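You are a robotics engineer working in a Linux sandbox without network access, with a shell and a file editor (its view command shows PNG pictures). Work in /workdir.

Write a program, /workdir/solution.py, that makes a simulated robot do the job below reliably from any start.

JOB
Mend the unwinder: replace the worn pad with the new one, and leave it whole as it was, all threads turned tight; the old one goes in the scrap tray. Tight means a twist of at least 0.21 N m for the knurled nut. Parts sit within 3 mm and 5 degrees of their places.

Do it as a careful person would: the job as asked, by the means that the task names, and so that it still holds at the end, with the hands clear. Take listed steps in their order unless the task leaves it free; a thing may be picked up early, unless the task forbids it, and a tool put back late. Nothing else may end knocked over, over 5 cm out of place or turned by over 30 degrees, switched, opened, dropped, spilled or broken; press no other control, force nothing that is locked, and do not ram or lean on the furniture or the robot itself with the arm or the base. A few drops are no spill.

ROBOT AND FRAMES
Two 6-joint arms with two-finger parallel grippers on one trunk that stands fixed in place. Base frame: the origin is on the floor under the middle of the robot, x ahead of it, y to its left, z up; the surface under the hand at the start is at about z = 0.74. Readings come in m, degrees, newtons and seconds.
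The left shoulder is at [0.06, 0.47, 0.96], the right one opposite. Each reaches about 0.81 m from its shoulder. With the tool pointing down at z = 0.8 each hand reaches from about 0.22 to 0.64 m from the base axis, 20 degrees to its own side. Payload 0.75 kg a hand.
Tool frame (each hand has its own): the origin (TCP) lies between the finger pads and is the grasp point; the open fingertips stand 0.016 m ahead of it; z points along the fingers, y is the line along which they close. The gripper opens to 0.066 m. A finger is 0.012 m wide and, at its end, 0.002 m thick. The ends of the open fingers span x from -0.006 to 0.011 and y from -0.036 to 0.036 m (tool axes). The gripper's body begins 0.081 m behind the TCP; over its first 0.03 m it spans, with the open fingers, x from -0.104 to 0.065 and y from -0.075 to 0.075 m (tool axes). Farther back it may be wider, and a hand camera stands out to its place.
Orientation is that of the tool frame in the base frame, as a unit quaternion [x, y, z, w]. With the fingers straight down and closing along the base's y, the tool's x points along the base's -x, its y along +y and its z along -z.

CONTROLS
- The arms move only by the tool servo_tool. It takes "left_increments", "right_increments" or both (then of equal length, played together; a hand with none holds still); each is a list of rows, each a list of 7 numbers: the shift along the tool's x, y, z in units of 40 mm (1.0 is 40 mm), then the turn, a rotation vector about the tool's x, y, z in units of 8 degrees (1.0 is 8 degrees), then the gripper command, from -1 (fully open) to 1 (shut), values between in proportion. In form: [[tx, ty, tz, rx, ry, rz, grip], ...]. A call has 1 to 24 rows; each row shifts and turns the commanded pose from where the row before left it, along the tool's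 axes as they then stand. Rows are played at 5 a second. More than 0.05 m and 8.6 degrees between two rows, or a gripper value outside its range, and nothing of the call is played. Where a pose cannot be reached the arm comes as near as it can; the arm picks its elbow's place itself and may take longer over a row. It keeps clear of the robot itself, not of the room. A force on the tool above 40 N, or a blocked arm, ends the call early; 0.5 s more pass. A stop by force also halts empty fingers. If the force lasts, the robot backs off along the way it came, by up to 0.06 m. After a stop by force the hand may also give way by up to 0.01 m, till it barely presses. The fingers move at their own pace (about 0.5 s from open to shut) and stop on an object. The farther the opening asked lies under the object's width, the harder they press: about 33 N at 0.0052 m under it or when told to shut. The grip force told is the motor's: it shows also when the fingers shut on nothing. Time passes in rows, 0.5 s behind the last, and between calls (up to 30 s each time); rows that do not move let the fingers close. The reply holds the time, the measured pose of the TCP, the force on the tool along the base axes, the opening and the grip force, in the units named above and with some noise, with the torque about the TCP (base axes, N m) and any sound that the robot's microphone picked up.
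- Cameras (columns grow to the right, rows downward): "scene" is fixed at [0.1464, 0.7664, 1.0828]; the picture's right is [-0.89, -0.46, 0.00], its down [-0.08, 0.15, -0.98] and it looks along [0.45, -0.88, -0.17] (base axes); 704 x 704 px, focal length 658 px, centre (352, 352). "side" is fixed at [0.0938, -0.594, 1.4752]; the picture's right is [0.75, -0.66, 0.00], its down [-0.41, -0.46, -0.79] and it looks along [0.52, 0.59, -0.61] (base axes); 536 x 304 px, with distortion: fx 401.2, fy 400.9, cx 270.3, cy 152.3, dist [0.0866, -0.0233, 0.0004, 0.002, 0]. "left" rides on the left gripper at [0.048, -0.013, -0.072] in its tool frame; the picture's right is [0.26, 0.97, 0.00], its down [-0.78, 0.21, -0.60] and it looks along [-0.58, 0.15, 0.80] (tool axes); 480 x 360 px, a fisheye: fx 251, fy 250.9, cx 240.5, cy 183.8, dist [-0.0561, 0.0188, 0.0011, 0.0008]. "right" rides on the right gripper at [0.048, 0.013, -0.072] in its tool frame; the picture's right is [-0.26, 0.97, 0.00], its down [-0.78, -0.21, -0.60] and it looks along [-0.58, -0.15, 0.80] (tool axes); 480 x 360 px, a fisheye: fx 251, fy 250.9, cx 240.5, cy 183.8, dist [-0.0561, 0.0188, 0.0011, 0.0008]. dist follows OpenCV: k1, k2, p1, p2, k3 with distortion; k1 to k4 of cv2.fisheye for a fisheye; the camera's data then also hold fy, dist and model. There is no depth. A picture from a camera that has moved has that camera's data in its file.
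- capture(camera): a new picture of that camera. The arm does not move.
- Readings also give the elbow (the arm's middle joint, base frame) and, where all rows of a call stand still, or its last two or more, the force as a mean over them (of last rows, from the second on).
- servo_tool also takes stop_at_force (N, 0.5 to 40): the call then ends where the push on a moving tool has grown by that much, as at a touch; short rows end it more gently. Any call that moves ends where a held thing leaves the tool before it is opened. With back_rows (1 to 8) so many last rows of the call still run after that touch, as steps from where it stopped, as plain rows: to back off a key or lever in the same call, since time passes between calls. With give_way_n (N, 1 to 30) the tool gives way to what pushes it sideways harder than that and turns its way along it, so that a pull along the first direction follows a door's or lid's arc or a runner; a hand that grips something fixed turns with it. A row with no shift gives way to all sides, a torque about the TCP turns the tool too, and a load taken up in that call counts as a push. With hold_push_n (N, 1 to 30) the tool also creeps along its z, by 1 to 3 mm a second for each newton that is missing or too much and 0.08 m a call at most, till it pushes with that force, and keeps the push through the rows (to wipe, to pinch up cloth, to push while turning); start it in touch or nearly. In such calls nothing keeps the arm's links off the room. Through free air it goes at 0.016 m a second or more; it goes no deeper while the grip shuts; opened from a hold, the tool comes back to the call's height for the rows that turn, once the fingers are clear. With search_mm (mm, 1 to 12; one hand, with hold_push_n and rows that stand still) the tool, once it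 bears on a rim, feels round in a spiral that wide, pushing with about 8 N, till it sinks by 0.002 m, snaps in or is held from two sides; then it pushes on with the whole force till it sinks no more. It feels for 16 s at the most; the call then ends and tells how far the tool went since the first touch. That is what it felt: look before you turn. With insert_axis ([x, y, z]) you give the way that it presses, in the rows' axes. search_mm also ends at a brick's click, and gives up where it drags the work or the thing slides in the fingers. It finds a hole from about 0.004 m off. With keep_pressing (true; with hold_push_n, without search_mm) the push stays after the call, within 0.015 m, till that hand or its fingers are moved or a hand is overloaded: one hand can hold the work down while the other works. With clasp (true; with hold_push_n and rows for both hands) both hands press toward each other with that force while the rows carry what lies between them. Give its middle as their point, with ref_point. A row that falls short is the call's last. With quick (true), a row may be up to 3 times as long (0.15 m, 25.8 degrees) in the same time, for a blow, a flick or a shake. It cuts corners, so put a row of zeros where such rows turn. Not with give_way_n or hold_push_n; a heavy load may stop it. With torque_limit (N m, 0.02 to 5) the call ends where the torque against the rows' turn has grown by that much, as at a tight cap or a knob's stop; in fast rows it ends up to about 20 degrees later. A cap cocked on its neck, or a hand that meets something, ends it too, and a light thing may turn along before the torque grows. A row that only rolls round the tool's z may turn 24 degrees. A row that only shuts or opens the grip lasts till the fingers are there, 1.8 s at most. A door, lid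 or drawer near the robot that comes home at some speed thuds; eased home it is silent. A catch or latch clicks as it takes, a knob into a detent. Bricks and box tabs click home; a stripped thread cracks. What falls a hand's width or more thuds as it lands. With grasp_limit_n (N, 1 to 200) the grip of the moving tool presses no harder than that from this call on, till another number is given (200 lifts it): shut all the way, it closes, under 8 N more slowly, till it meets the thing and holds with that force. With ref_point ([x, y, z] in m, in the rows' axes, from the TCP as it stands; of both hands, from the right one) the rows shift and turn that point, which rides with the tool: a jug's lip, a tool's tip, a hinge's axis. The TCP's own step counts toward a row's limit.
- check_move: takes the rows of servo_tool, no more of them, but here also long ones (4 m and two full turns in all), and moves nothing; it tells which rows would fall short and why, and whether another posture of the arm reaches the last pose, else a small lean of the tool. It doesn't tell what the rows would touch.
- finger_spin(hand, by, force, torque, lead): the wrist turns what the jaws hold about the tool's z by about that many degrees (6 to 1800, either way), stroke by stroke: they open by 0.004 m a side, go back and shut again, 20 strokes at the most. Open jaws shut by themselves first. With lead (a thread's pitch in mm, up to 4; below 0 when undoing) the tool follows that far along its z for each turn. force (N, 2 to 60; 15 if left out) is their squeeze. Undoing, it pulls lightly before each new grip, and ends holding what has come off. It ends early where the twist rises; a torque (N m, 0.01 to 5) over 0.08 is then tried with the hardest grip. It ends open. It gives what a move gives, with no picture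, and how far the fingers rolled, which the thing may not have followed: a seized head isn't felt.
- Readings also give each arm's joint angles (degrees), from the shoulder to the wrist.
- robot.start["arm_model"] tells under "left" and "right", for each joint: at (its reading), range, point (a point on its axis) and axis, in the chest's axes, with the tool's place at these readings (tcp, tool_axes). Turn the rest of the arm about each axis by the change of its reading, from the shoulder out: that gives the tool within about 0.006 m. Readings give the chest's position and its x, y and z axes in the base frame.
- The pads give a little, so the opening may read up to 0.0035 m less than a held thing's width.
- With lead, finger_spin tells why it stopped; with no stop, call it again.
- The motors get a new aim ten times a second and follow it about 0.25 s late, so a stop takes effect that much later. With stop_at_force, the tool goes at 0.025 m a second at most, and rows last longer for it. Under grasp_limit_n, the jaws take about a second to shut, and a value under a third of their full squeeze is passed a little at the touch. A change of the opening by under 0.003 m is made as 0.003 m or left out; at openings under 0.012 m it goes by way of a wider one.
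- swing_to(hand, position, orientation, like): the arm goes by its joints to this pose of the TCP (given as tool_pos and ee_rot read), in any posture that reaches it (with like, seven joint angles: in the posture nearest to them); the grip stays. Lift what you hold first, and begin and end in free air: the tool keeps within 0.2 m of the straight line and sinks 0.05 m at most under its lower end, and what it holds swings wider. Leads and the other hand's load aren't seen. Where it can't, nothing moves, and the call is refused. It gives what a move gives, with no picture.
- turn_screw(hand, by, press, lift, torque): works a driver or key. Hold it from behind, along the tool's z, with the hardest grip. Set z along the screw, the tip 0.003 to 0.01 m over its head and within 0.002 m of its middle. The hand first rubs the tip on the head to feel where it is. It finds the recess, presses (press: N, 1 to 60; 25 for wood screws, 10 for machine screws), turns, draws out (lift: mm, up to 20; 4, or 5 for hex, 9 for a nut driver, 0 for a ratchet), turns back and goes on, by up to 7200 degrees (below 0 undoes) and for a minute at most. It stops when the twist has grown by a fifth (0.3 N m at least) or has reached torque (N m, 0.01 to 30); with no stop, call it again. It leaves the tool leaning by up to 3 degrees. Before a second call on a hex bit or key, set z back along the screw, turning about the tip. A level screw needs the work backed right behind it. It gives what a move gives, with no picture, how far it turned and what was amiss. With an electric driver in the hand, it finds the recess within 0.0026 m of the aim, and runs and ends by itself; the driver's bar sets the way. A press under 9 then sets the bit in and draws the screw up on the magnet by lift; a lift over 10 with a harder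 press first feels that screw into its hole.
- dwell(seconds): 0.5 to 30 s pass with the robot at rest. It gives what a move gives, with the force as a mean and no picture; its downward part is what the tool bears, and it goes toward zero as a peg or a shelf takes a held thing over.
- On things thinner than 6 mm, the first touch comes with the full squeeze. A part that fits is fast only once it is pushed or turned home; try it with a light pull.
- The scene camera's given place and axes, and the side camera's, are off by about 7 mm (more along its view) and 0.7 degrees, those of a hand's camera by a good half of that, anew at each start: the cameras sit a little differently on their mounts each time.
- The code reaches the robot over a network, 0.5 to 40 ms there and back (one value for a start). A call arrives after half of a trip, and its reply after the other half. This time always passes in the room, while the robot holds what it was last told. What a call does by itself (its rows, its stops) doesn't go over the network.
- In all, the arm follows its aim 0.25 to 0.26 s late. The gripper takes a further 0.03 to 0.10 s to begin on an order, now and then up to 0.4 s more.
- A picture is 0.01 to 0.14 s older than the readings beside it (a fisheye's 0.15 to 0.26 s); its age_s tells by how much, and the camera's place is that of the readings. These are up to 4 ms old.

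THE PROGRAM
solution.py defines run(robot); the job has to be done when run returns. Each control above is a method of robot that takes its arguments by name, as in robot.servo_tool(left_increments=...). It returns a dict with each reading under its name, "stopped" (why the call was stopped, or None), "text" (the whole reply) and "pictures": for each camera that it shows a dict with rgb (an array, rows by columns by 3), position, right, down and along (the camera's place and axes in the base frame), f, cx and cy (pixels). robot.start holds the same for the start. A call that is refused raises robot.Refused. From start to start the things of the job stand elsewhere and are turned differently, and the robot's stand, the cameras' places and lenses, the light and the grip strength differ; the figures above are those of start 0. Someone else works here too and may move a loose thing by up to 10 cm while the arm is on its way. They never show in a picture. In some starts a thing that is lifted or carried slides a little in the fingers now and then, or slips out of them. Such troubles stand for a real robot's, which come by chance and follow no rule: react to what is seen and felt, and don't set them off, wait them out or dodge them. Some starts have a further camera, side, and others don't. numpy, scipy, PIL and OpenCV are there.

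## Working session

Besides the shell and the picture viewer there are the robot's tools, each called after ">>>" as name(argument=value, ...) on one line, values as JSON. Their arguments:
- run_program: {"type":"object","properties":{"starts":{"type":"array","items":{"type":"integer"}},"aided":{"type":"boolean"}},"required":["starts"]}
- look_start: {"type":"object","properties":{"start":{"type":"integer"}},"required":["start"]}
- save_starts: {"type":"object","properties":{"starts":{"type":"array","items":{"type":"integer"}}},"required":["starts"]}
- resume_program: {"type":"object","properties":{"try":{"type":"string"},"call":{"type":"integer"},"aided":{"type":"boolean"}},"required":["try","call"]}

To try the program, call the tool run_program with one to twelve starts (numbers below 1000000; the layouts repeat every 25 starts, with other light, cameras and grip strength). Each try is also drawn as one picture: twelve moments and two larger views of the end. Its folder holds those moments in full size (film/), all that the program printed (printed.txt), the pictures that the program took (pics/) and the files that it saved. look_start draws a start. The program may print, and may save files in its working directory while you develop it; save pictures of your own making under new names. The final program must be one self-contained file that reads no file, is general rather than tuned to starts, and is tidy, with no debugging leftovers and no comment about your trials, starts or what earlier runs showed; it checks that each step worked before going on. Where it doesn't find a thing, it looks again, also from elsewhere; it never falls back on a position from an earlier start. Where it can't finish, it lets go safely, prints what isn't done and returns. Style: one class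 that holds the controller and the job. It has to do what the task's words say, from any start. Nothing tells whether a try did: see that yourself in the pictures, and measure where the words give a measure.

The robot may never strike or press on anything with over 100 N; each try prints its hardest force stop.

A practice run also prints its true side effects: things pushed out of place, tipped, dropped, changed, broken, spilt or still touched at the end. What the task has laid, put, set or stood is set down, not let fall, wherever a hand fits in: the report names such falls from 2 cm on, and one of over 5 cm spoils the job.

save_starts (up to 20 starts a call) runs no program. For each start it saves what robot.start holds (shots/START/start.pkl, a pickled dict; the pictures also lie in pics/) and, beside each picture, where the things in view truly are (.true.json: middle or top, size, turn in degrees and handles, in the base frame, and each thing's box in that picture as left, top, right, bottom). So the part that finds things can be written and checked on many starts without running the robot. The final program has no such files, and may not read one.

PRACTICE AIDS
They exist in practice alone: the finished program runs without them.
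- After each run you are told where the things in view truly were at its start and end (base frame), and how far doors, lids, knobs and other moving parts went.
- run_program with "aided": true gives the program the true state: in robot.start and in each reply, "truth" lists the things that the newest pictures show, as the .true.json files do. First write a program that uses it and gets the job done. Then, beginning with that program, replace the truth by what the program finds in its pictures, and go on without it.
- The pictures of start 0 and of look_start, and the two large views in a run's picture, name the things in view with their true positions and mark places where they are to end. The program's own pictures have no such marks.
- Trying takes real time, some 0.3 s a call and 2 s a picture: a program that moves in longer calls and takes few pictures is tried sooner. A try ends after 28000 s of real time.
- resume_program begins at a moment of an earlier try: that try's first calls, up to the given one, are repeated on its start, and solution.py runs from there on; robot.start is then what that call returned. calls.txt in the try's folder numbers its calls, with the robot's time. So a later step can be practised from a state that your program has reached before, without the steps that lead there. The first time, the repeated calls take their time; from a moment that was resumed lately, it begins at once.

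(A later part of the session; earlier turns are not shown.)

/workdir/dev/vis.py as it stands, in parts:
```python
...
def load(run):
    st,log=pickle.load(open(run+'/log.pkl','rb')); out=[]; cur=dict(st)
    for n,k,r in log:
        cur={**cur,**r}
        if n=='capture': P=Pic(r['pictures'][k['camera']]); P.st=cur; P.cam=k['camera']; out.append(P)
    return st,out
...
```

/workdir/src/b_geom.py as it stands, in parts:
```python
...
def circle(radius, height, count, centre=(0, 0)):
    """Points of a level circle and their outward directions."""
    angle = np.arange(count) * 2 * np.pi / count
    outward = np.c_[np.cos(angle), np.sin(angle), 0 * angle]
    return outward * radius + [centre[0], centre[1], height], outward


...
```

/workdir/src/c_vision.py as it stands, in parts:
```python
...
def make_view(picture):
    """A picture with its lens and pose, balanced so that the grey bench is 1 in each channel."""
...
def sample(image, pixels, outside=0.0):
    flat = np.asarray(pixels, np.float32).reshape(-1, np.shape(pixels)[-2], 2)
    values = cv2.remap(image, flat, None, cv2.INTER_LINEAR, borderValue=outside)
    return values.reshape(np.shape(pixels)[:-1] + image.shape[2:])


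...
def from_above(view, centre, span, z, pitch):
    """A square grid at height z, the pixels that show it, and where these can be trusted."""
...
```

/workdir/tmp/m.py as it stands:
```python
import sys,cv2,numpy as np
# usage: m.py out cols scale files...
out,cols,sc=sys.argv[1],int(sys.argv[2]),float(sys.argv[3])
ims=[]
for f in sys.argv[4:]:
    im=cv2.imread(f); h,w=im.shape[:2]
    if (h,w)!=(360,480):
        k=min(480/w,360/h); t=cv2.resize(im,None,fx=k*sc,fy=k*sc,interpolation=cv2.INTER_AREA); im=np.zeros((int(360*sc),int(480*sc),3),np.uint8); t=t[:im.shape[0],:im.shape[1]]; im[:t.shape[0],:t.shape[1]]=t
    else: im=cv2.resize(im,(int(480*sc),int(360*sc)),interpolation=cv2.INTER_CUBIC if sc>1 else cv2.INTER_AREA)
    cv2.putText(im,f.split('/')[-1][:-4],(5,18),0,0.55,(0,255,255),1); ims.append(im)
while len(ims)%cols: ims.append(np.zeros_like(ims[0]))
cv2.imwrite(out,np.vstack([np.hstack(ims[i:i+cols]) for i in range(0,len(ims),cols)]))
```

```bash
cd /workdir && cat src/f_robot.py dev/harness.py
```

```text
class Unfinished(Exception):
    """A step of the job that could not be done."""


class Mender:
    """Moves the arms, looks, and does the job."""

    def __init__(self, robot):
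        self.robot, self.state = robot, dict(robot.start)
        self.arms = [make_arm(robot.start, hand) for hand in HANDS]
        self.stack = ["worn pad", "plate", "reel", "cheek", "nut"]
        self.lying = {}
        self.unwinder = self.tray = self.worker = None
        self.take_readings()

    # ------------------------------------------------------------ moving

    def take_readings(self):
        for arm in self.arms:
            arm.q, arm.opening = read_motors(self.state, arm), self.state[arm.hand + "_opening"]
            arm.p, arm.R, _ = true_forward(arm, arm.q)

    def call(self, control, **arguments):
        reply = getattr(self.robot, control)(**arguments)
        self.state.update(reply)
        self.take_readings()
        return reply

    def play(self, arm, steps, **options):
        """Play steps (shift, turn) in the tool's axes; tells whether they ran to their end."""
        rows = [np.r_[step[:3] / 0.04, step[3:] / (8 * DEG), arm.grip].tolist() for step in steps]
        return not any(self.call("servo_tool", **{arm.hand + "_increments": rows[k:k + 24]}, **options)["stopped"]
                       for k in range(0, len(rows), 24))

    def follow(self, arm, path, **options):
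        """Run the motors through these angles, each led by as much as its friction holds it back."""
        aims, last = [arm.q + arm.lead], arm.q
        for q in path:
            lead = np.sign(q - last) * DEAD_BAND * (abs(q - last) > 0.02 * DEG)
            if last is arm.q and abs(lead - arm.lead).max() > 0.4 * DEG:
                aims.append(last + lead)
            aims.append(q + lead)
            last, arm.lead = q, lead
        steps = []
        for start, end in zip(aims, aims[1:]):
            shift, turn = relative(forward(arm, start), forward(arm, end))
            turn = rotvec(turn)
            count = int(max(np.linalg.norm(shift) / 0.048, np.linalg.norm(turn) / (8.4 * DEG))) + 1
            steps += [np.r_[shift @ rot(k * turn / count), turn] / count for k in range(count)]
        return self.play(arm, steps, **options)

    def glide(self, arm, p, R=None, step=0.025, **options):
        """Go straight to a pose, at most `step` a row, easing into it."""
        turn = np.zeros(3) if R is None else rotvec(R @ arm.R.T)
        count = int(max(np.linalg.norm(p - arm.p) / step, np.linalg.norm(turn) / (7 * DEG))) + 1
        path = [arm.q]
        for share in np.r_[1:count, count - 0.25, count] / count:
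            path.append(inverse(arm, arm.p + share * (p - arm.p), rot(share * turn) @ arm.R, path[-1]))
        return self.follow(arm, path[1:], **options)

    def settle(self, arm, p, R, tolerance=0.0006, step=0.025):
        """Go to a pose, then trim the place with single joints while friction holds the others."""
        goal = inverse(arm, p, R, arm.q)
        p, R, jacobian = true_forward(arm, goal)
        for _ in range(10):
            if np.linalg.norm(p - arm.p) > 0.005 or np.linalg.norm(rotvec(R @ arm.R.T)) > 1.2 * DEG:
                self.glide(arm, p, R, step)
                continue
            trimming = [0, 1, 4]
            change = np.linalg.lstsq(jacobian[:3, trimming], p - arm.p, rcond=0.05)[0]
            needed = abs(change) * np.linalg.norm(jacobian[:3, trimming], axis=0) > tolerance * np.array([1, 2, 1])
            if not needed.any():
                return True
            q = arm.q.copy()
            q[trimming] += change * needed
            self.follow(arm, [q])
        return False

    def roll(self, arm, angle, step=22 * DEG, **options):
        """Turn the wrist alone, counterclockwise as seen from above."""
        count = int(abs(angle) / step) + 1
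        return self.play(arm, [np.r_[np.zeros(5), -angle / count]] * count, **options)

    def set_jaws(self, arm, opening, force=200):
        arm.grip = float(np.clip(1 - 2 * opening / OPEN, -1, 1))
        self.call("servo_tool", **{arm.hand + "_increments": [[0, 0, 0, 0, 0, 0, arm.grip]]}, grasp_limit_n=force)

    def rest(self, arm):
        side = np.sign(arm.shoulder[1])
        if arm.p[2] < 0.95:
            self.glide(arm, np.r_[arm.p[:2], 0.96])
        self.glide(arm, np.array([0.3, 0.37 * side, 1.0]), hand_axes(-25 * DEG * side, 0), 0.035)

    # ------------------------------------------------------------ looking

    def look(self, arm):
        """A picture of the hand at rest, posed by the calibration and blind where the fingers are."""
        self.call("dwell", seconds=0.5)
        view = make_view(self.call("capture", camera=arm.hand)["pictures"][arm.hand])
        view.p, view.R = compose((arm.p, arm.R), arm.mount)
        for side in (-1, 1):
            blind_to(view, arm.p + ((FINGER_HULL + [0, arm.opening / 2, 0]) * [1, side, 1]) @ arm.R.T)
        return view

    def find_mount(self, arm, picture):
        """Where the camera sits on the hand, from the fingers in its picture."""
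        view, fingers = make_view(picture), finger_outline(arm.opening)
        p, R = read_pose(self.state, arm.hand)
        fit = fit_outline(view, fingers, slide_outline(view, fingers, p, R, 36), R, 0.008, 0.4 * DEG,
                          (12, 9, 6, 4, 2.5, 2))
        arm.mount = arm.first_mount = relative((fit.p, fit.R), (view.p, view.R))
        arm.mount_weight = whitener(fit.information + np.diag([1e4] * 3 + [2e4] * 3), fit.R, 0.0003, 0.1 * DEG)
        return fit.share > 0.6

    def sight_unwinder(self, arm):
        """Fit the unwinder in a new picture, and calibrate with it if it fits well."""
        view, outline = self.look(arm), unwinder_outline(self.stack)
        p, R = self.unwinder
        guesses = [(slide_outline(view, outline, p, R, 40), R)]
        score, *spotted = spot_unwinder(view) if not arm.sightings else (0, None, None)
        guesses += [spotted] * int(score > 0.3)
        fit = max((fit_outline(view, outline, p, R, 0.03, 5 * DEG, (20, 14, 9, 6, 4, 3, 2)) for p, R in guesses),
                  key=lambda fit: fit.count)
        if fit.count < 70 or fit.share < 0.6:
            return False
        arm.sightings.append(Record(q=arm.q, seen=relative((view.p, view.R), (fit.p, fit.R)),
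                                    weight=whitener(fit.information, fit.R, 0.0004, 0.1 * DEG)))
        self.calibrate()
        return True

    def calibrate(self):
        """Find the joints' offsets, the cameras' mounts and the unwinder's pose from all sightings."""
        def misses(x):
            self.unwinder = np.array([x[0], x[1], BENCH + x[3]]), rot(x[2] * UP)
            out = [x[3:4] / 0.001]
            for arm, (offsets, change) in zip(self.arms, x[4:].reshape(2, 2, 6)):
                arm.offsets = offsets.copy()
                arm.mount = relative((change[:3], rot(change[3:])), arm.first_mount)
                out += [offsets / (2.5 * DEG), arm.mount_weight @ change]
                for sighting in arm.sightings:
                    camera = compose(true_forward(arm, sighting.q), arm.mount)
                    p, R = relative(self.unwinder, compose(camera, sighting.seen))
                    out.append(sighting.weight @ np.r_[p, rotvec(R)])
            return np.concatenate(out)

        x = np.r_[self.unwinder[0][:2], bearing(self.unwinder[1][:, 0]), 0,
                  np.concatenate([np.r_[arm.offsets, np.zeros(6)] for arm in self.arms])]
        x = least_squares(misses, x, x_scale=0.01, max_nfev=8).x
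        self.take_readings() if misses(x) is None else self.take_readings()
        return misses(x)

    def view_from(self, arm, target, distance, side, height, lean):
        """Bring the hand to face a target from that distance, or from as near as it reaches."""
        p = target - distance * level(bearing(target - arm.shoulder) + side)
        reach = apart(p, arm.shoulder)
        p = arm.shoulder + (p - arm.shoulder) * np.clip(reach, 0.25, 0.55) / reach
        heading = bearing(target - p) if apart(target, p) > 0.06 else bearing(target - arm.shoulder) + side
        self.glide(arm, np.r_[p[:2], height], hand_axes(heading, lean), 0.035)

    def learn_arm(self, arm):
        for distance, side, height, lean in VIEWPOINTS:
            self.view_from(arm, self.unwinder[0], distance, side * DEG, height, lean * DEG)
            self.sight_unwinder(arm)
        if len(arm.sightings) < 3:
            raise Unfinished(f"the {arm.hand} hand's camera does not make out the unwinder")

# ======================================================== development harness
import pickle, time, base64, sys
np.set_printoptions(precision=2, suppress=True, linewidth=220)
LOG = open("log.txt", "w")
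DEV = Record(n=0, view=None, k=0, m=None)
def log(*a): print(DEV.n, *a, file=LOG, flush=True)
_fit_outline = fit_outline
def fit_outline(view, outline, p, R, *a, **k):
    fit = _fit_outline(view, outline, p, R, *a, **k)
    if not hasattr(view, "canvas"):
        view.canvas = cv2.resize(np.clip(view.image[..., ::-1] * 150 * (1 - 0.3 * view.blind[..., None]), 0, 255).astype(np.uint8), None, fx=2, fy=2, interpolation=cv2.INTER_CUBIC)
        view.name = "v%03d_%d.jpg" % (DEV.n, DEV.k); DEV.k += 1
    _, px, nr, ins = trace(view, outline, fit.p, fit.R)
    if len(px):
        off, found = find_edges(view, px, nr, ins, 2)
        for u, o, f in zip(px, off, found):
            cv2.circle(view.canvas, tuple(np.round((u + .5) * 2 - .5).astype(int)), 1, (0, 255, 0) if f and abs(o) < 1 else (0, 0, 255), -1)
    cv2.imwrite(view.name, view.canvas)
    log("  fit", view.name, sys._getframe(1).f_code.co_name, "n", fit.count, "share %.2f" % fit.share, "p", fit.p * 1e3, "moved", (fit.p - p) * 1e3, rotvec(fit.R @ R.T) / DEG)
    return fit
class Dev(Mender):
    def __init__(self, robot):
        super().__init__(robot); self.views = []; DEV.m = self
        if RESUME:
            self.__dict__.update(pickle.loads(base64.b64decode(RESUME))); DEV.n = self.n; self.take_readings()
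    def checkpoint(self, name):
        d = {k: v for k, v in self.__dict__.items() if k not in ("robot", "state", "views")}; d["n"] = DEV.n
        d["state"] = {k: v for k, v in self.state.items() if k != "pictures"}
        pickle.dump(d, open("cp%03d.pkl" % DEV.n, "wb")); log("CHECKPOINT", name)
    def call(self, control, **k):
        r = super().call(control, **k); DEV.n += 1; DEV.k = 0
        if control not in ("servo_tool", "capture", "dwell") or r["stopped"] or "sound" in r["text"] or "hear" in r["text"]:
            log(control, {a: b for a, b in k.items() if "incr" not in a}, "stopped", r["stopped"], "|", " / ".join(l for l in r["text"].split("\n") if not l.startswith(("left_", "right_", "chest"))))
        return r
    def show(self, arm, tag=""):
        s, h = self.state, arm.hand
        log(tag, h, "p", arm.p * 1e3, "z", arm.R[:, 2] / DEG, "q", arm.q / DEG, "F", s[h + "_force"], "T", s[h + "_ft_torque"], "op", s[h + "_opening"], s[h + "_grip_force"])
    def glide(self, arm, p, R=None, *a, **k):
        R0 = arm.R if R is None else R; q0 = arm.q; goal = inverse(arm, p, R0, arm.q)
        r = super().glide(arm, p, R, *a, **k)
        log("glide", arm.hand[0], p * 1e3, "err", (arm.p - p) * 1e3, rotvec(arm.R @ R0.T) / DEG, "dq", (goal - q0) / DEG, "qerr", (arm.q - goal) / DEG, "F", self.state[arm.hand + "_force"])
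        return r
    def settle(self, arm, p, R, *a, **k):
        n = DEV.n; r = super().settle(arm, p, R, *a, **k)
        log("settle", r, "calls", DEV.n - n, "err", (arm.p - p) * 1e3, rotvec(arm.R @ R.T) / DEG); return r
    def set_jaws(self, arm, *a, **k):
        super().set_jaws(arm, *a, **k); self.show(arm, "jaws")
    def look(self, arm):
        v = super().look(arm); self.note_view(arm, v); return v
    def note_view(self, arm, v):
        self.views.append(dict(n=DEV.n, hand=arm.hand, p=v.p, R=v.R, tool=(arm.p, arm.R), opening=arm.opening, unwinder=self.unwinder, truth=self.state.get("truth"), stack=list(self.stack)))
        pickle.dump(self.views, open("views.pkl", "wb"))
        if self.state.get("truth"): log("  truth", "; ".join("%s %s t%s y%s" % (t["name"], t.get("centre", t.get("top")), t.get("tilt"), t.get("yaw")) for t in self.state["truth"] if t["name"] not in ("leaflet", "scrap tray")))
    def calibrate(self):
        t = time.process_time(); r = super().calibrate()
        log("  calib", "unw", self.unwinder[0] * 1e3, "%.1f" % (bearing(self.unwinder[1][:, 0]) / DEG), *[(a.offsets / DEG, a.mount[0] * 1e3) for a in self.arms], "cost %.1f" % (r ** 2).sum() if r is not None else "", "t %.1f" % (time.process_time() - t))
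        return r
```

```bash
cd /workdir && for f in dev/e4.py dev/e7.py dev/e8.py tmp/off.py tmp/summ.py tmp/t4.py; do echo "## $f"; cat $f; done; python3 tmp/summ.py | head -40; cat shots/8/pics/000_scene.true.json | head -80; ls shots/8 shots/8/pics
```

```text
## dev/e4.py
def run(robot):
    m=Dev(robot)
    for arm in m.arms: m.find_mount(arm,robot.start['pictures'][arm.hand])
    sc,p,R=max((spot_unwinder(make_view(x)) for x in robot.start['pictures'].values()),key=lambda s:s[0]); m.unwinder=(p,R)
    w,o=sorted(m.arms,key=lambda a:apart(a.shoulder,p)); m.worker=w
    m.rest(w); m.learn_arm(o); m.rest(o); m.learn_arm(w)
    m.checkpoint('calibrated')
    c=m.unwinder[0]; R=hand_axes(bearing(c-w.shoulder),0)
    m.set_jaws(w,0.046)
    m.settle(w,np.r_[c[:2],0.868],R); v=m.look(w)
    fit_outline(v,unwinder_outline(m.stack),*m.unwinder,0.003,0.5*DEG)
    m.settle(w,np.r_[c[:2],0.8435],R,step=0.008); v=m.look(w)
    fit_outline(v,unwinder_outline(m.stack),*m.unwinder,0.003,0.5*DEG)
    m.checkpoint('at nut')
    m.set_jaws(w,0,15); m.look(w)
    for i in range(2):
        m.call('finger_spin',hand=w.hand,by=-360,force=20,lead=-1.25); m.show(w); m.look(w)
## dev/e7.py
def run(robot):
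    m=Dev(robot); w=m.worker
    c=m.unwinder[0]; h=bearing(c-w.shoulder); R=hand_axes(h,0)
    foot=0.8321
    for i in range(14):
        m.set_jaws(w,0.042)
        m.roll(w,-300*DEG)
        m.settle(w,np.r_[c[:2],foot+0.0185],hand_axes(h-150*DEG,0),0.001,step=0.008)
        m.set_jaws(w,0,20)
        m.follow(w,[inverse(w,w.p+0.001*UP,w.R,w.q)])
        z0=w.p[2]
        m.roll(w,300*DEG); m.show(w,'turned'); foot+=0.00104
        z1=w.p[2]; q1=w.q; goal=inverse(w,w.p+0.006*UP,w.R,w.q)
        m.follow(w,[goal]); m.show(w,'pulled'); log('foot',foot,'rise',(z1-z0)*1e3,(w.p[2]-z1)*1e3)
        if w.p[2]-z1>0.004: break
        w.lead=goal+w.lead-w.q; m.follow(w,[w.q]); m.show(w,'relaxed')
        if i%3==2: m.look(w); m.checkpoint('s')
    m.look(w); m.checkpoint('off')
    m.glide(w,w.p+0.02*UP); m.roll(w,-150*DEG); v=m.look(w)
    fit_outline(v,lambda eye:part_strokes('nut',eye),w.p-0.0185*UP,np.eye(3),0.003,3*DEG); m.show(w)
    m.view_from(w,c,0.07,0,0.88,0); m.look(w); m.call('capture',camera='scene')
    m.checkpoint('off')
## dev/e8.py
G=np.array([0.0035,0,0.016])
def run(robot):
    m=Dev(robot); w=m.worker
    c=m.unwinder[0]; h=bearing(c-w.shoulder); R=hand_axes(h,0)
    def put(p,R,below):
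        m.glide(w,np.r_[p[:2],w.p[2]],R); m.settle(w,p+0.012*UP,R,0.002)
        m.glide(w,p-0.006*UP,R,0.004); m.show(w,'down'); log('above expected',(w.p-p)*1e3)
        m.set_jaws(w,min(OPEN,w.opening+0.016)); m.glide(w,w.p+0.04*UP); m.set_jaws(w,OPEN); m.look(w)
        m.glide(w,np.r_[w.p[:2],0.89])
    put(np.array([0.30,0.07,0.74+0.028]),R,0)
    m.checkpoint('nut down')
    R=hand_axes(h,12*DEG)
    for name,tip,spot in (('cheek',0.8145,(0.30,0.20)),('reel',0.7925,(0.40,0.28)),('plate',0.792,(0.48,0.38)),('worn pad',0.774,(0.29,0.32))):
        seat=BENCH+PARTS[name].seat
        m.view_from(w,c,0.09,0,0.88,10*DEG); m.look(w)
        p=np.r_[c[:2],tip]-R@G
        m.settle(w,np.r_[p[:2],0.868],R); v=m.look(w)
        f=fit_outline(v,lambda eye:base_strokes(eye,[(0,0,.047,.03,.07)]),*m.unwinder,0.003,0.3*DEG)
        p=np.r_[f.p[:2],tip]-R@G
        m.settle(w,p,R,step=0.01); m.look(w)
        m.set_jaws(w,0,15); off=w.p[2]-seat; m.checkpoint('holding '+name)
        m.glide(w,np.r_[w.p[:2],0.855+off],R,0.008); m.show(w,'up'); m.look(w)
        m.call('capture',camera='scene')
        m.stack.remove(name) if name in m.stack else None
        put(np.array([*spot,BENCH+off]),hand_axes(bearing(np.r_[spot,0]-w.shoulder),12*DEG),0)
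        m.checkpoint('parked '+name)
    m.view_from(w,c,0.09,0,0.88,10*DEG); m.look(w);  m.view_from(w,c,0.03,0,0.87,10*DEG); m.look(w)
    m.checkpoint('bare')
## tmp/off.py
import glob,pickle,json,time,os
exec(''.join(open('/workdir/src/'+f).read() for f in ('a_head.py','d_parts.py','b_geom.py','c_vision.py','e_outline.py')))
np.set_printoptions(precision=2,suppress=True,linewidth=200)
def load_pic(f):
    j=json.load(open(f[:-4]+'.json')); j['rgb']=cv2.imread(f)[...,::-1]; return j
def load_views(run):
    V=pickle.load(open(run+'/views.pkl','rb')); F=[f for f in sorted(glob.glob(run+'/pics/*.png'),key=lambda f:int(os.path.basename(f).split('_')[0])) if f.endswith(('left.png','right.png')) and not os.path.basename(f).startswith('000_')]
    out={}
    for d,f in zip(V,F):
        pic=load_pic(f); v=make_view(pic); v.p,v.R=d['p'],d['R']; v.d=d; v.rgb=pic['rgb']; v.file=f
        for side in(-1,1): blind_to(v,d['tool'][0]+((FINGER_HULL+[0,d['opening']/2,0])*[1,side,1])@d['tool'][1].T)
        out[d['n']]=v
    return out
def truth(v,name):
    t=[t for t in v.d['truth'] or [] if t['name']==name]; return t[0] if t else None
def draw(v,items,scale=2):
    im=cv2.resize(np.ascontiguousarray(v.rgb[...,::-1]),None,fx=scale,fy=scale,interpolation=cv2.INTER_CUBIC)
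    for ol,p,R in items:
        _,px,nr,ins=trace(v,ol,p,R)
        if not len(px): continue
        off,found=find_edges(v,px,nr,ins,2)
        for u,o,f in zip(px,off,found): cv2.circle(im,tuple(np.round((u+.5)*scale-.5).astype(int)),1,(0,255,0) if f and abs(o)<1 else (0,0,255),-1)
    return im
## tmp/summ.py
import pickle,json,glob,numpy as np
for s in range(40):
    d=pickle.load(open(f'shots/{s}/start.pkl','rb'))
    th={}
    for f in glob.glob(f'shots/{s}/pics/*.true.json'):
        for t in json.load(open(f))['things']: th[t['name']]=t
    print(s, list(d['pictures']), 'L',d['left_tool_pos'],'R',d['right_tool_pos'], 'scene',d['pictures']['scene']['position'], d['pictures']['scene']['rgb'].shape,d['pictures']['left']['rgb'].shape,d['pictures']['left']['f'], d['chest position'])
    for n,t in th.items():
        print('    ',n,t.get('centre',t.get('top')),t['size'],t['yaw'],t.get('foot_top_z'))
## tmp/t4.py
exec(open('tmp/off.py').read())
for s in range(40):
    st=pickle.load(open(f'shots/{s}/start.pkl','rb')); th={}
    for f in glob.glob(f'shots/{s}/pics/*.true.json'):
        for t in json.load(open(f))['things']: th[t['name']]=t
    o=f'{s:2d} '; t0=time.time()
    for c in('scene','side','left','right'):
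        v=make_view(st['pictures'][c])
        f=spot_part(v,'new pad',np.array([.45,.1,.74]),0.35,rise=0.005)
        o+=f"{c[:2]} "+(f"{apart(f.p,th['new pad']['centre'])*1e3:3.0f} {f.share:.2f} {DBG[-1][0]:.2f} {DBG[-1][1]:.2f}" if f else '  -               ')
        f=spot_tray(v,np.array([.45,0,.74]),0.5); t=th['scrap tray']
        o+=(f" T{apart(f.p,t.get('top',t.get('centre')))*1e3:3.0f} {f.share:.2f}|" if f else ' T  -     |')
    print(o,'%.1f'%(time.time()-t0))
0 ['scene', 'right', 'left', 'side'] L [0.301, 0.1864, 1.1169] R [0.268, -0.1064, 1.075] scene [0.1464 0.7664 1.0828] (704, 704, 3) (360, 480, 3) 251.0 [-0.0001, -0.0001, 0.9601]
     new pad [0.441, 0.047, 0.745] [0.052, 0.052, 0.01] -116.0 [0.74, 0.75]
     reel plate [0.522, 0.099, 0.794] [0.09, 0.09, 0.024] -84.0 [0.782, 0.806]
     bonding tape reel [0.522, 0.099, 0.797] [0.056, 0.056, 0.022] -84.0 [0.786, 0.808]
     reel cheek [0.522, 0.099, 0.816] [0.084, 0.084, 0.017] -84.0 [0.808, 0.825]
     knurled nut [0.522, 0.099, 0.832] [0.03, 0.03, 0.015] -84.0 [0.825, 0.84]
     scrap tray [0.578, -0.247, 0.743] [0.094, 0.094] -84.0 None
1 ['scene', 'right', 'left', 'side'] L [0.3436, 0.0768, 0.9965] R [0.3407, -0.2416, 1.0776] scene [ 0.1095 -0.8861  1.1756] (704, 704, 3) (360, 480, 3) 251.0 [0.0001, 0.0001, 0.9601]
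     new pad [0.478, 0.11, 0.745] [0.052, 0.052, 0.01] -148.0 [0.74, 0.75]
     reel plate [0.497, -0.066, 0.794] [0.09, 0.09, 0.024] -105.0 [0.782, 0.806]
     bonding tape reel [0.497, -0.066, 0.797] [0.056, 0.056, 0.022] -105.0 [0.786, 0.808]
     reel cheek [0.497, -0.066, 0.816] [0.084, 0.084, 0.017] -105.0 [0.808, 0.825]
     knurled nut [0.497, -0.066, 0.832] [0.03, 0.03, 0.015] -105.0 [0.825, 0.84]
     scrap tray [0.427, -0.409, 0.751] [0.11, 0.11, 0.022] -105.0 [0.74, 0.762]
     leaflet [0.689, -0.22, 0.873] [0.42, 0.193, 0.265] -97.0 [0.74, 1.005]
2 ['scene', 'right', 'left', 'side'] L [0.2992, 0.1878, 1.0892] R [0.3354, -0.1075, 1.0379] scene [-0.1982  0.4475  1.1148] (704, 704, 3) (360, 480, 3) 251.0 [-0.0001, -0.0, 0.9601]
     new pad [0.399, 0.029, 0.745] [0.052, 0.052, 0.01] -37.0 [0.74, 0.75]
     reel plate [0.494, 0.123, 0.794] [0.09, 0.09, 0.024] -84.0 [0.782, 0.806]
     bonding tape reel [0.494, 0.123, 0.797] [0.056, 0.056, 0.022] -84.0 [0.786, 0.808]
     reel cheek [0.494, 0.123, 0.816] [0.084, 0.084, 0.017] -84.0 [0.808, 0.825]
     knurled nut [0.494, 0.123, 0.832] [0.03, 0.03, 0.015] -84.0 [0.825, 0.84]
     worn pad [0.494, 0.123, 0.777] [0.052, 0.052, 0.01] -84.0 [0.772, 0.782]
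     scrap tray [0.553, -0.223, 0.751] [0.11, 0.11, 0.022] -84.0 [0.74, 0.762]
3 ['scene', 'right', 'left', 'side'] L [0.3271, 0.2606, 1.0889] R [0.2863, -0.0339, 1.07] scene [ 0.0334 -1.0096  1.3619] (704, 704, 3) (360, 480, 3) 251.0 [0.0, -0.0, 0.96]
     new pad [0.396, 0.279, 0.745] [0.052, 0.052, 0.01] 96.0 [0.74, 0.75]
     reel plate [0.542, 0.14, 0.794] [0.09, 0.09, 0.024] -78.0 [0.782, 0.806]
     bonding tape reel [0.542, 0.14, 0.797] [0.056, 0.056, 0.022] -78.0 [0.786, 0.808]
     reel cheek [0.542, 0.14, 0.816] [0.084, 0.084, 0.017] -78.0 [0.808, 0.825]
     knurled nut [0.542, 0.14, 0.832] [0.03, 0.03, 0.015] -78.0 [0.825, 0.84]
     scrap tray [0.637, -0.197, 0.743] [0.094, 0.094] -78.0 None
4 ['scene', 'right', 'left', 'side'] L [0.3991, 0.2795, 1.0717] R [0.3349, -0.1065, 0.9973] scene [ 0.0623 -0.6779  1.11  ] (704, 704, 3) (360, 480, 3) 251.0 [-0.0, 0.0001, 0.9599]
     new pad [0.592, 0.196, 0.745] [0.052, 0.052, 0.01] 101.0 [0.74, 0.75]
     reel plate [0.496, 0.142, 0.794] [0.09, 0.09, 0.024] -82.0 [0.782, 0.806]
     bonding tape reel [0.496, 0.142, 0.797] [0.056, 0.056, 0.022] -82.0 [0.786, 0.808]
     reel cheek [0.496, 0.142, 0.816] [0.084, 0.084, 0.017] -82.0 [0.808, 0.825]
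     knurled nut [0.496, 0.142, 0.832] [0.03, 0.03, 0.015] -82.0 [0.825, 0.84]
     worn pad [0.496, 0.142, 0.777] [0.052, 0.052, 0.01] -82.0 [0.772, 0.782]
     scrap tray [0.567, -0.202, 0.751] [0.11, 0.11, 0.022] -82.0 [0.74, 0.762]
     leaflet [0.742, 0.292, 0.873] [0.42, 0.193, 0.265] -85.0 [0.74, 1.005]
5 ['scene', 'right', 'left', 'side'] L [0.3433, 0.2375, 1.0716] R [0.3517, -0.0207, 0.996] scene [ 0.3061 -0.6823  1.1243] (704, 704, 3) (360, 480, 3) 251.0 [-0.0001, 0.0001, 0.96]
{"time_s": 0.0, "things": [{"name": "new pad", "centre": [0.39, 0.127, 0.745], "size": [0.052, 0.052, 0.01], "yaw": 53.0, "tilt": 0, "foot_top_z": [0.74, 0.75], "box": [353, 530, 401, 562]}, {"name": "reel plate", "centre": [0.483, 0.104, 0.794], "size": [0.09, 0.09, 0.024], "yaw": -82.0, "tilt": 0, "foot_top_z": [0.782, 0.806], "box": [272, 477, 350, 508]}, {"name": "bonding tape reel", "centre": [0.483, 0.104, 0.797], "size": [0.056, 0.056, 0.022], "yaw": -82.0, "tilt": 0, "foot_top_z": [0.786, 0.808], "box": [286, 480, 335, 498]}, {"name": "reel cheek", "centre": [0.483, 0.104, 0.816], "size": [0.084, 0.084, 0.017], "yaw": -82.0, "tilt": 0, "foot_top_z": [0.808, 0.825], "box": [274, 453, 347, 485]}, {"name": "knurled nut", "centre": [0.483, 0.104, 0.832], "size": [0.03, 0.03, 0.015], "yaw": -82.0, "tilt": 0, "foot_top_z": [0.825, 0.84], "box": [297, 439, 323, 459]}, {"name": "scrap tray", "top": [0.551, -0.24, 0.743], "size": [0.094, 0.094], "yaw": -82.0}, {"name": "scrap tray", "centre": [0.551, -0.24, 0.751], "size": [0.11, 0.11, 0.022], "yaw": -82.0, "tilt": 0, "foot_top_z": [0.74, 0.762], "box": [335, 400, 418, 439]}]}shots/8:
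pics
start.pkl

shots/8/pics:
000_left.json
000_left.png
000_left.true.json
000_right.json
000_right.png
000_right.true.json
000_scene.json
000_scene.png
000_scene.true.json
000_side.json
000_side.png
000_side.true.jsonTraceback (most recent call last):
  File "/workdir/tmp/summ.py", line 7, in <module>
    print(s, list(d['pictures']), 'L',d['left_tool_pos'],'R',d['right_tool_pos'], 'scene',d['pictures']['scene']['position'], d['pictures']['scene']['rgb'].shape,d['pictures']['left']['rgb'].shape,d['pictures']['left']['f'], d['chest position'])
    ~~~~~^^^^^^^^^^^^^^^^^^^^^^^^^^^^^^^^^^^^^^^^^^^^^^^^^^^^^^^^^^^^^^^^^^^^^^^^^^^^^^^^^^^^^^^^^^^^^^^^^^^^^^^^^^^^^^^^^^^^^^^^^^^^^^^^^^^^^^^^^^^^^^^^^^^^^^^^^^^^^^^^^^^^^^^^^^^^^^^^^^^^^^^^^^^^^^^^^^^^^^^^^^^^^^^^^^^^^^^^^^^^^^^^^^^^^^^^^^^^
BrokenPipeError: [Errno 32] Broken pipe
```

View /workdir/runs/010_start8/film.png

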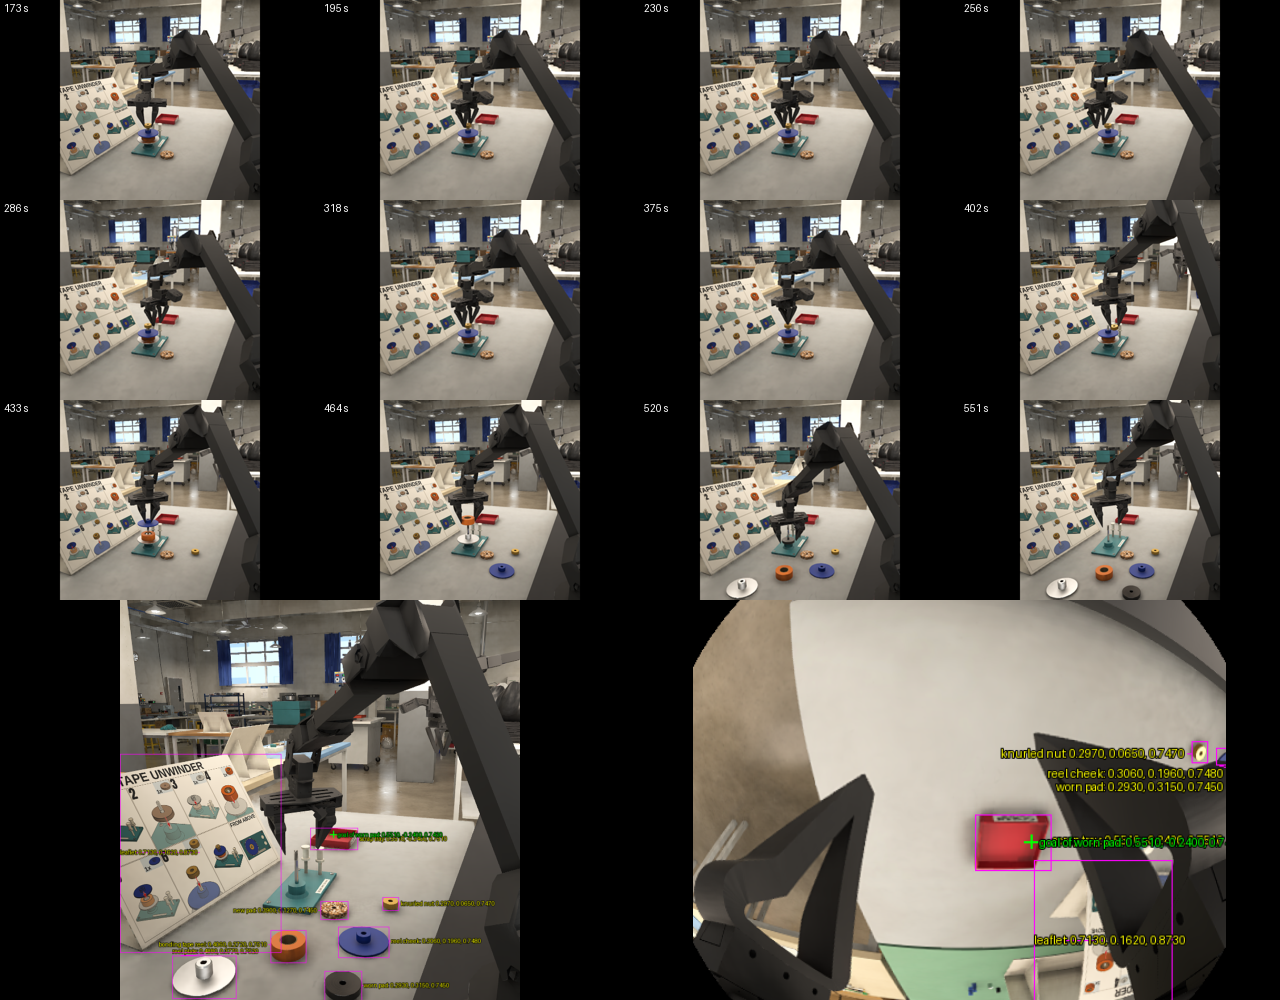

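```bash
cd /workdir && cat > tmp/lay.py <<'E'
import pickle,json,glob,numpy as np
LAY={}
for s in range(40):
    th={}
    for f in glob.glob(f'/workdir/shots/{s}/pics/*.true.json'):
        for t in json.load(open(f))['things']:
            if 'centre' in t or t['name'] not in th: th[t['name']]=t
    LAY[s]=th
if __name__=='__main__':
  for s,th in LAY.items():
    c=th['knurled nut']; p=th['new pad']['centre']; t=th['scrap tray']; t=t.get('centre',t.get('top')); l=th.get('leaflet')
    print(s,'unw',c['centre'][:2],c['yaw'],'pad',p[:2],'tray',t[:2],'leaf',(l['centre'][:2],l['yaw'],l['size']) if l else None,[n for n in th if n not in ('new pad','worn pad','reel plate','bonding tape reel','reel cheek','knurled nut','scrap tray','leaflet')])
E
python3 tmp/lay.py; python3 tmp/m.py tmp/a.png 5 0.6 $(for s in 0 1 2 3 4 5 6 7 9 10 11 12 13 14 15 16 17 18 19 20 21 22 23 24 8; do echo shots/$s/pics/000_side.png; done)
```

```text
0 unw [0.522, 0.099] -84.0 pad [0.441, 0.047] tray [0.578, -0.247] leaf None []
1 unw [0.497, -0.066] -105.0 pad [0.478, 0.11] tray [0.427, -0.409] leaf ([0.689, -0.22], -97.0, [0.42, 0.193, 0.265]) []
2 unw [0.494, 0.123] -84.0 pad [0.399, 0.029] tray [0.553, -0.223] leaf None []
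3 unw [0.542, 0.14] -78.0 pad [0.396, 0.279] tray [0.637, -0.197] leaf None []
4 unw [0.496, 0.142] -82.0 pad [0.592, 0.196] tray [0.567, -0.202] leaf ([0.742, 0.292], -85.0, [0.42, 0.193, 0.265]) []
5 unw [0.495, 0.2] -77.0 pad [0.543, 0.327] tray [0.593, -0.136] leaf None []
6 unw [0.416, 0.246] -59.0 pad [0.493, 0.293] tray [0.612, -0.044] leaf ([0.676, 0.471], -55.0, [0.42, 0.193, 0.265]) []
7 unw [0.485, 0.142] -76.0 pad [0.484, 0.293] tray [0.587, -0.193] leaf ([0.702, 0.156], -78.0, [0.42, 0.193, 0.265]) []
8 unw [0.483, 0.104] -82.0 pad [0.39, 0.127] tray [0.551, -0.24] leaf None []
9 unw [0.479, 0.095] -75.0 pad [0.247, 0.099] tray [0.587, -0.239] leaf ([0.749, 0.157], -72.0, [0.42, 0.193, 0.265]) []
10 unw [0.467, 0.109] -80.0 pad [0.424, 0.212] tray [0.55, -0.231] leaf None []
11 unw [0.471, 0.084] -79.0 pad [0.402, 0.332] tray [0.555, -0.256] leaf None []
12 unw [0.497, 0.104] -85.0 pad [0.426, 0.245] tray [0.547, -0.243] leaf None []
13 unw [0.509, 0.089] -75.0 pad [0.507, 0.181] tray [0.617, -0.244] leaf None []
14 unw [0.506, 0.163] -77.0 pad [0.397, 0.252] tray [0.601, -0.175] leaf None []
15 unw [0.529, 0.127] -86.0 pad [0.539, 0.246] tray [0.575, -0.221] leaf None []
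16 unw [0.506, 0.171] -82.0 pad [0.422, 0.26] tray [0.571, -0.173] leaf None []
17 unw [0.49, 0.087] -85.0 pad [0.463, 0.209] tray [0.543, -0.259] leaf None []
18 unw [0.477, 0.164] -77.0 pad [0.538, 0.272] tray [0.575, -0.173] leaf None []
19 unw [0.519, 0.118] -88.0 pad [0.529, 0.206] tray [0.552, -0.231] leaf None []
20 unw [0.489, 0.147] -80.0 pad [0.598, 0.176] tray [0.571, -0.194] leaf None []
21 unw [0.538, 0.203] -83.0 pad [0.531, 0.321] tray [0.602, -0.142] leaf None []
22 unw [0.368, 0.343] -53.0 pad [0.287, 0.262] tray [0.594, 0.074] leaf ([0.492, 0.5], -63.0, [0.42, 0.193, 0.265]) []
23 unw [0.487, 0.131] -80.0 pad [0.397, 0.168] tray [0.57, -0.209] leaf ([0.747, 0.16], -63.0, [0.42, 0.193, 0.265]) []
24 unw [0.538, 0.155] -82.0 pad [0.485, 0.313] tray [0.605, -0.189] leaf None []
25 unw [0.522, 0.099] -84.0 pad [0.441, 0.047] tray [0.577, -0.247] leaf None []
26 unw [0.497, -0.066] -105.0 pad [0.478, 0.11] tray [0.427, -0.409] leaf ([0.689, -0.22], -97.0, [0.42, 0.193, 0.265]) []
27 unw [0.494, 0.123] -84.0 pad [0.399, 0.029] tray [0.553, -0.223] leaf None []
28 unw [0.542, 0.14] -78.0 pad [0.396, 0.279] tray [0.637, -0.197] leaf None []
29 unw [0.496, 0.142] -82.0 pad [0.592, 0.196] tray [0.567, -0.202] leaf None []
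30 unw [0.495, 0.2] -77.0 pad [0.543, 0.327] tray [0.593, -0.136] leaf ([0.759, 0.205], -84.0, [0.42, 0.193, 0.265]) []
31 unw [0.416, 0.246] -59.0 pad [0.493, 0.293] tray [0.612, -0.044] leaf ([0.676, 0.471], -55.0, [0.42, 0.193, 0.265]) []
32 unw [0.485, 0.142] -76.0 pad [0.484, 0.293] tray [0.587, -0.193] leaf ([0.702, 0.156], -78.0, [0.42, 0.193, 0.265]) []
33 unw [0.483, 0.104] -82.0 pad [0.39, 0.127] tray [0.551, -0.24] leaf ([0.713, 0.162], -91.0, [0.42, 0.193, 0.265]) []
34 unw [0.479, 0.095] -75.0 pad [0.247, 0.099] tray [0.587, -0.239] leaf None []
35 unw [0.467, 0.109] -80.0 pad [0.424, 0.212] tray [0.55, -0.231] leaf None []
36 unw [0.471, 0.084] -79.0 pad [0.402, 0.332] tray [0.555, -0.256] leaf None []
37 unw [0.497, 0.104] -85.0 pad [0.426, 0.245] tray [0.547, -0.243] leaf None []
38 unw [0.509, 0.089] -75.0 pad [0.507, 0.181] tray [0.617, -0.244] leaf None []
39 unw [0.506, 0.163] -77.0 pad [0.397, 0.252] tray [0.601, -0.175] leaf None []
```

View /workdir/tmp/a.png

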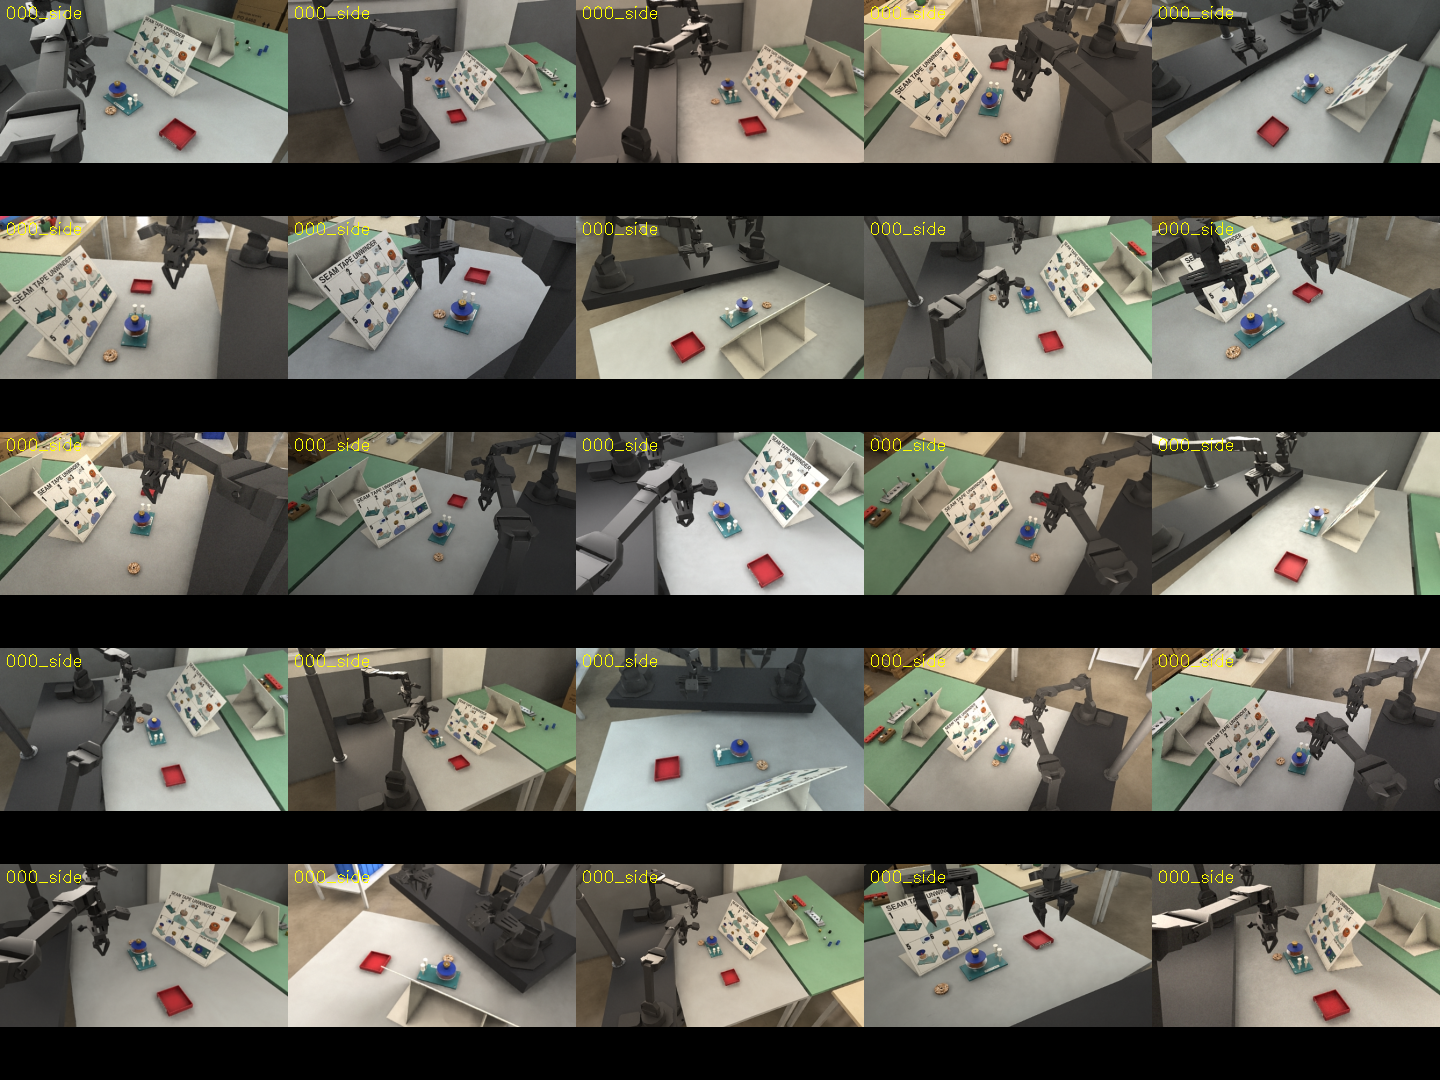

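```bash
cd /workdir && cat > tmp/t5.py <<'E'
exec(open('tmp/off.py').read())
import sys; sys.path.insert(0,'tmp')
from lay import LAY
rows=[]
for s in map(int,sys.argv[1:]):
    st=pickle.load(open(f'shots/{s}/start.pkl','rb')); row=[]
    for c in('scene','side','left','right'):
        v=make_view(st['pictures'][c])
        g,px,seen=from_above(v,(0.45,0.05),0.55,0.74,0.003)
        im=np.clip(sample(v.image,px)*150*(0.3+0.7*seen[...,None]),0,255).astype(np.uint8)[...,::-1].copy()
        P=lambda x,y:(int((x+0.1)/0.003),int((y+0.5)/0.003))
        for y in(.47,-.47):
            for r in(.35,.56): cv2.circle(im,P(.06,y),int(r/.003),(0,255,255),1)
        for x in (0.2,0.3): cv2.line(im,P(x,-.5),P(x,.6),(255,0,0),1)
        im=np.ascontiguousarray(im.transpose(1,0,2)[::-1,::-1]); cv2.putText(im,f'{s} {c}',(5,20),0,.7,(0,255,0),2); row.append(im)
    rows.append(np.hstack(row))
cv2.imwrite('tmp/a.png',np.vstack(rows))
E
python3 tmp/t5.py 6 22 1 20
```

```text
(no output)
```

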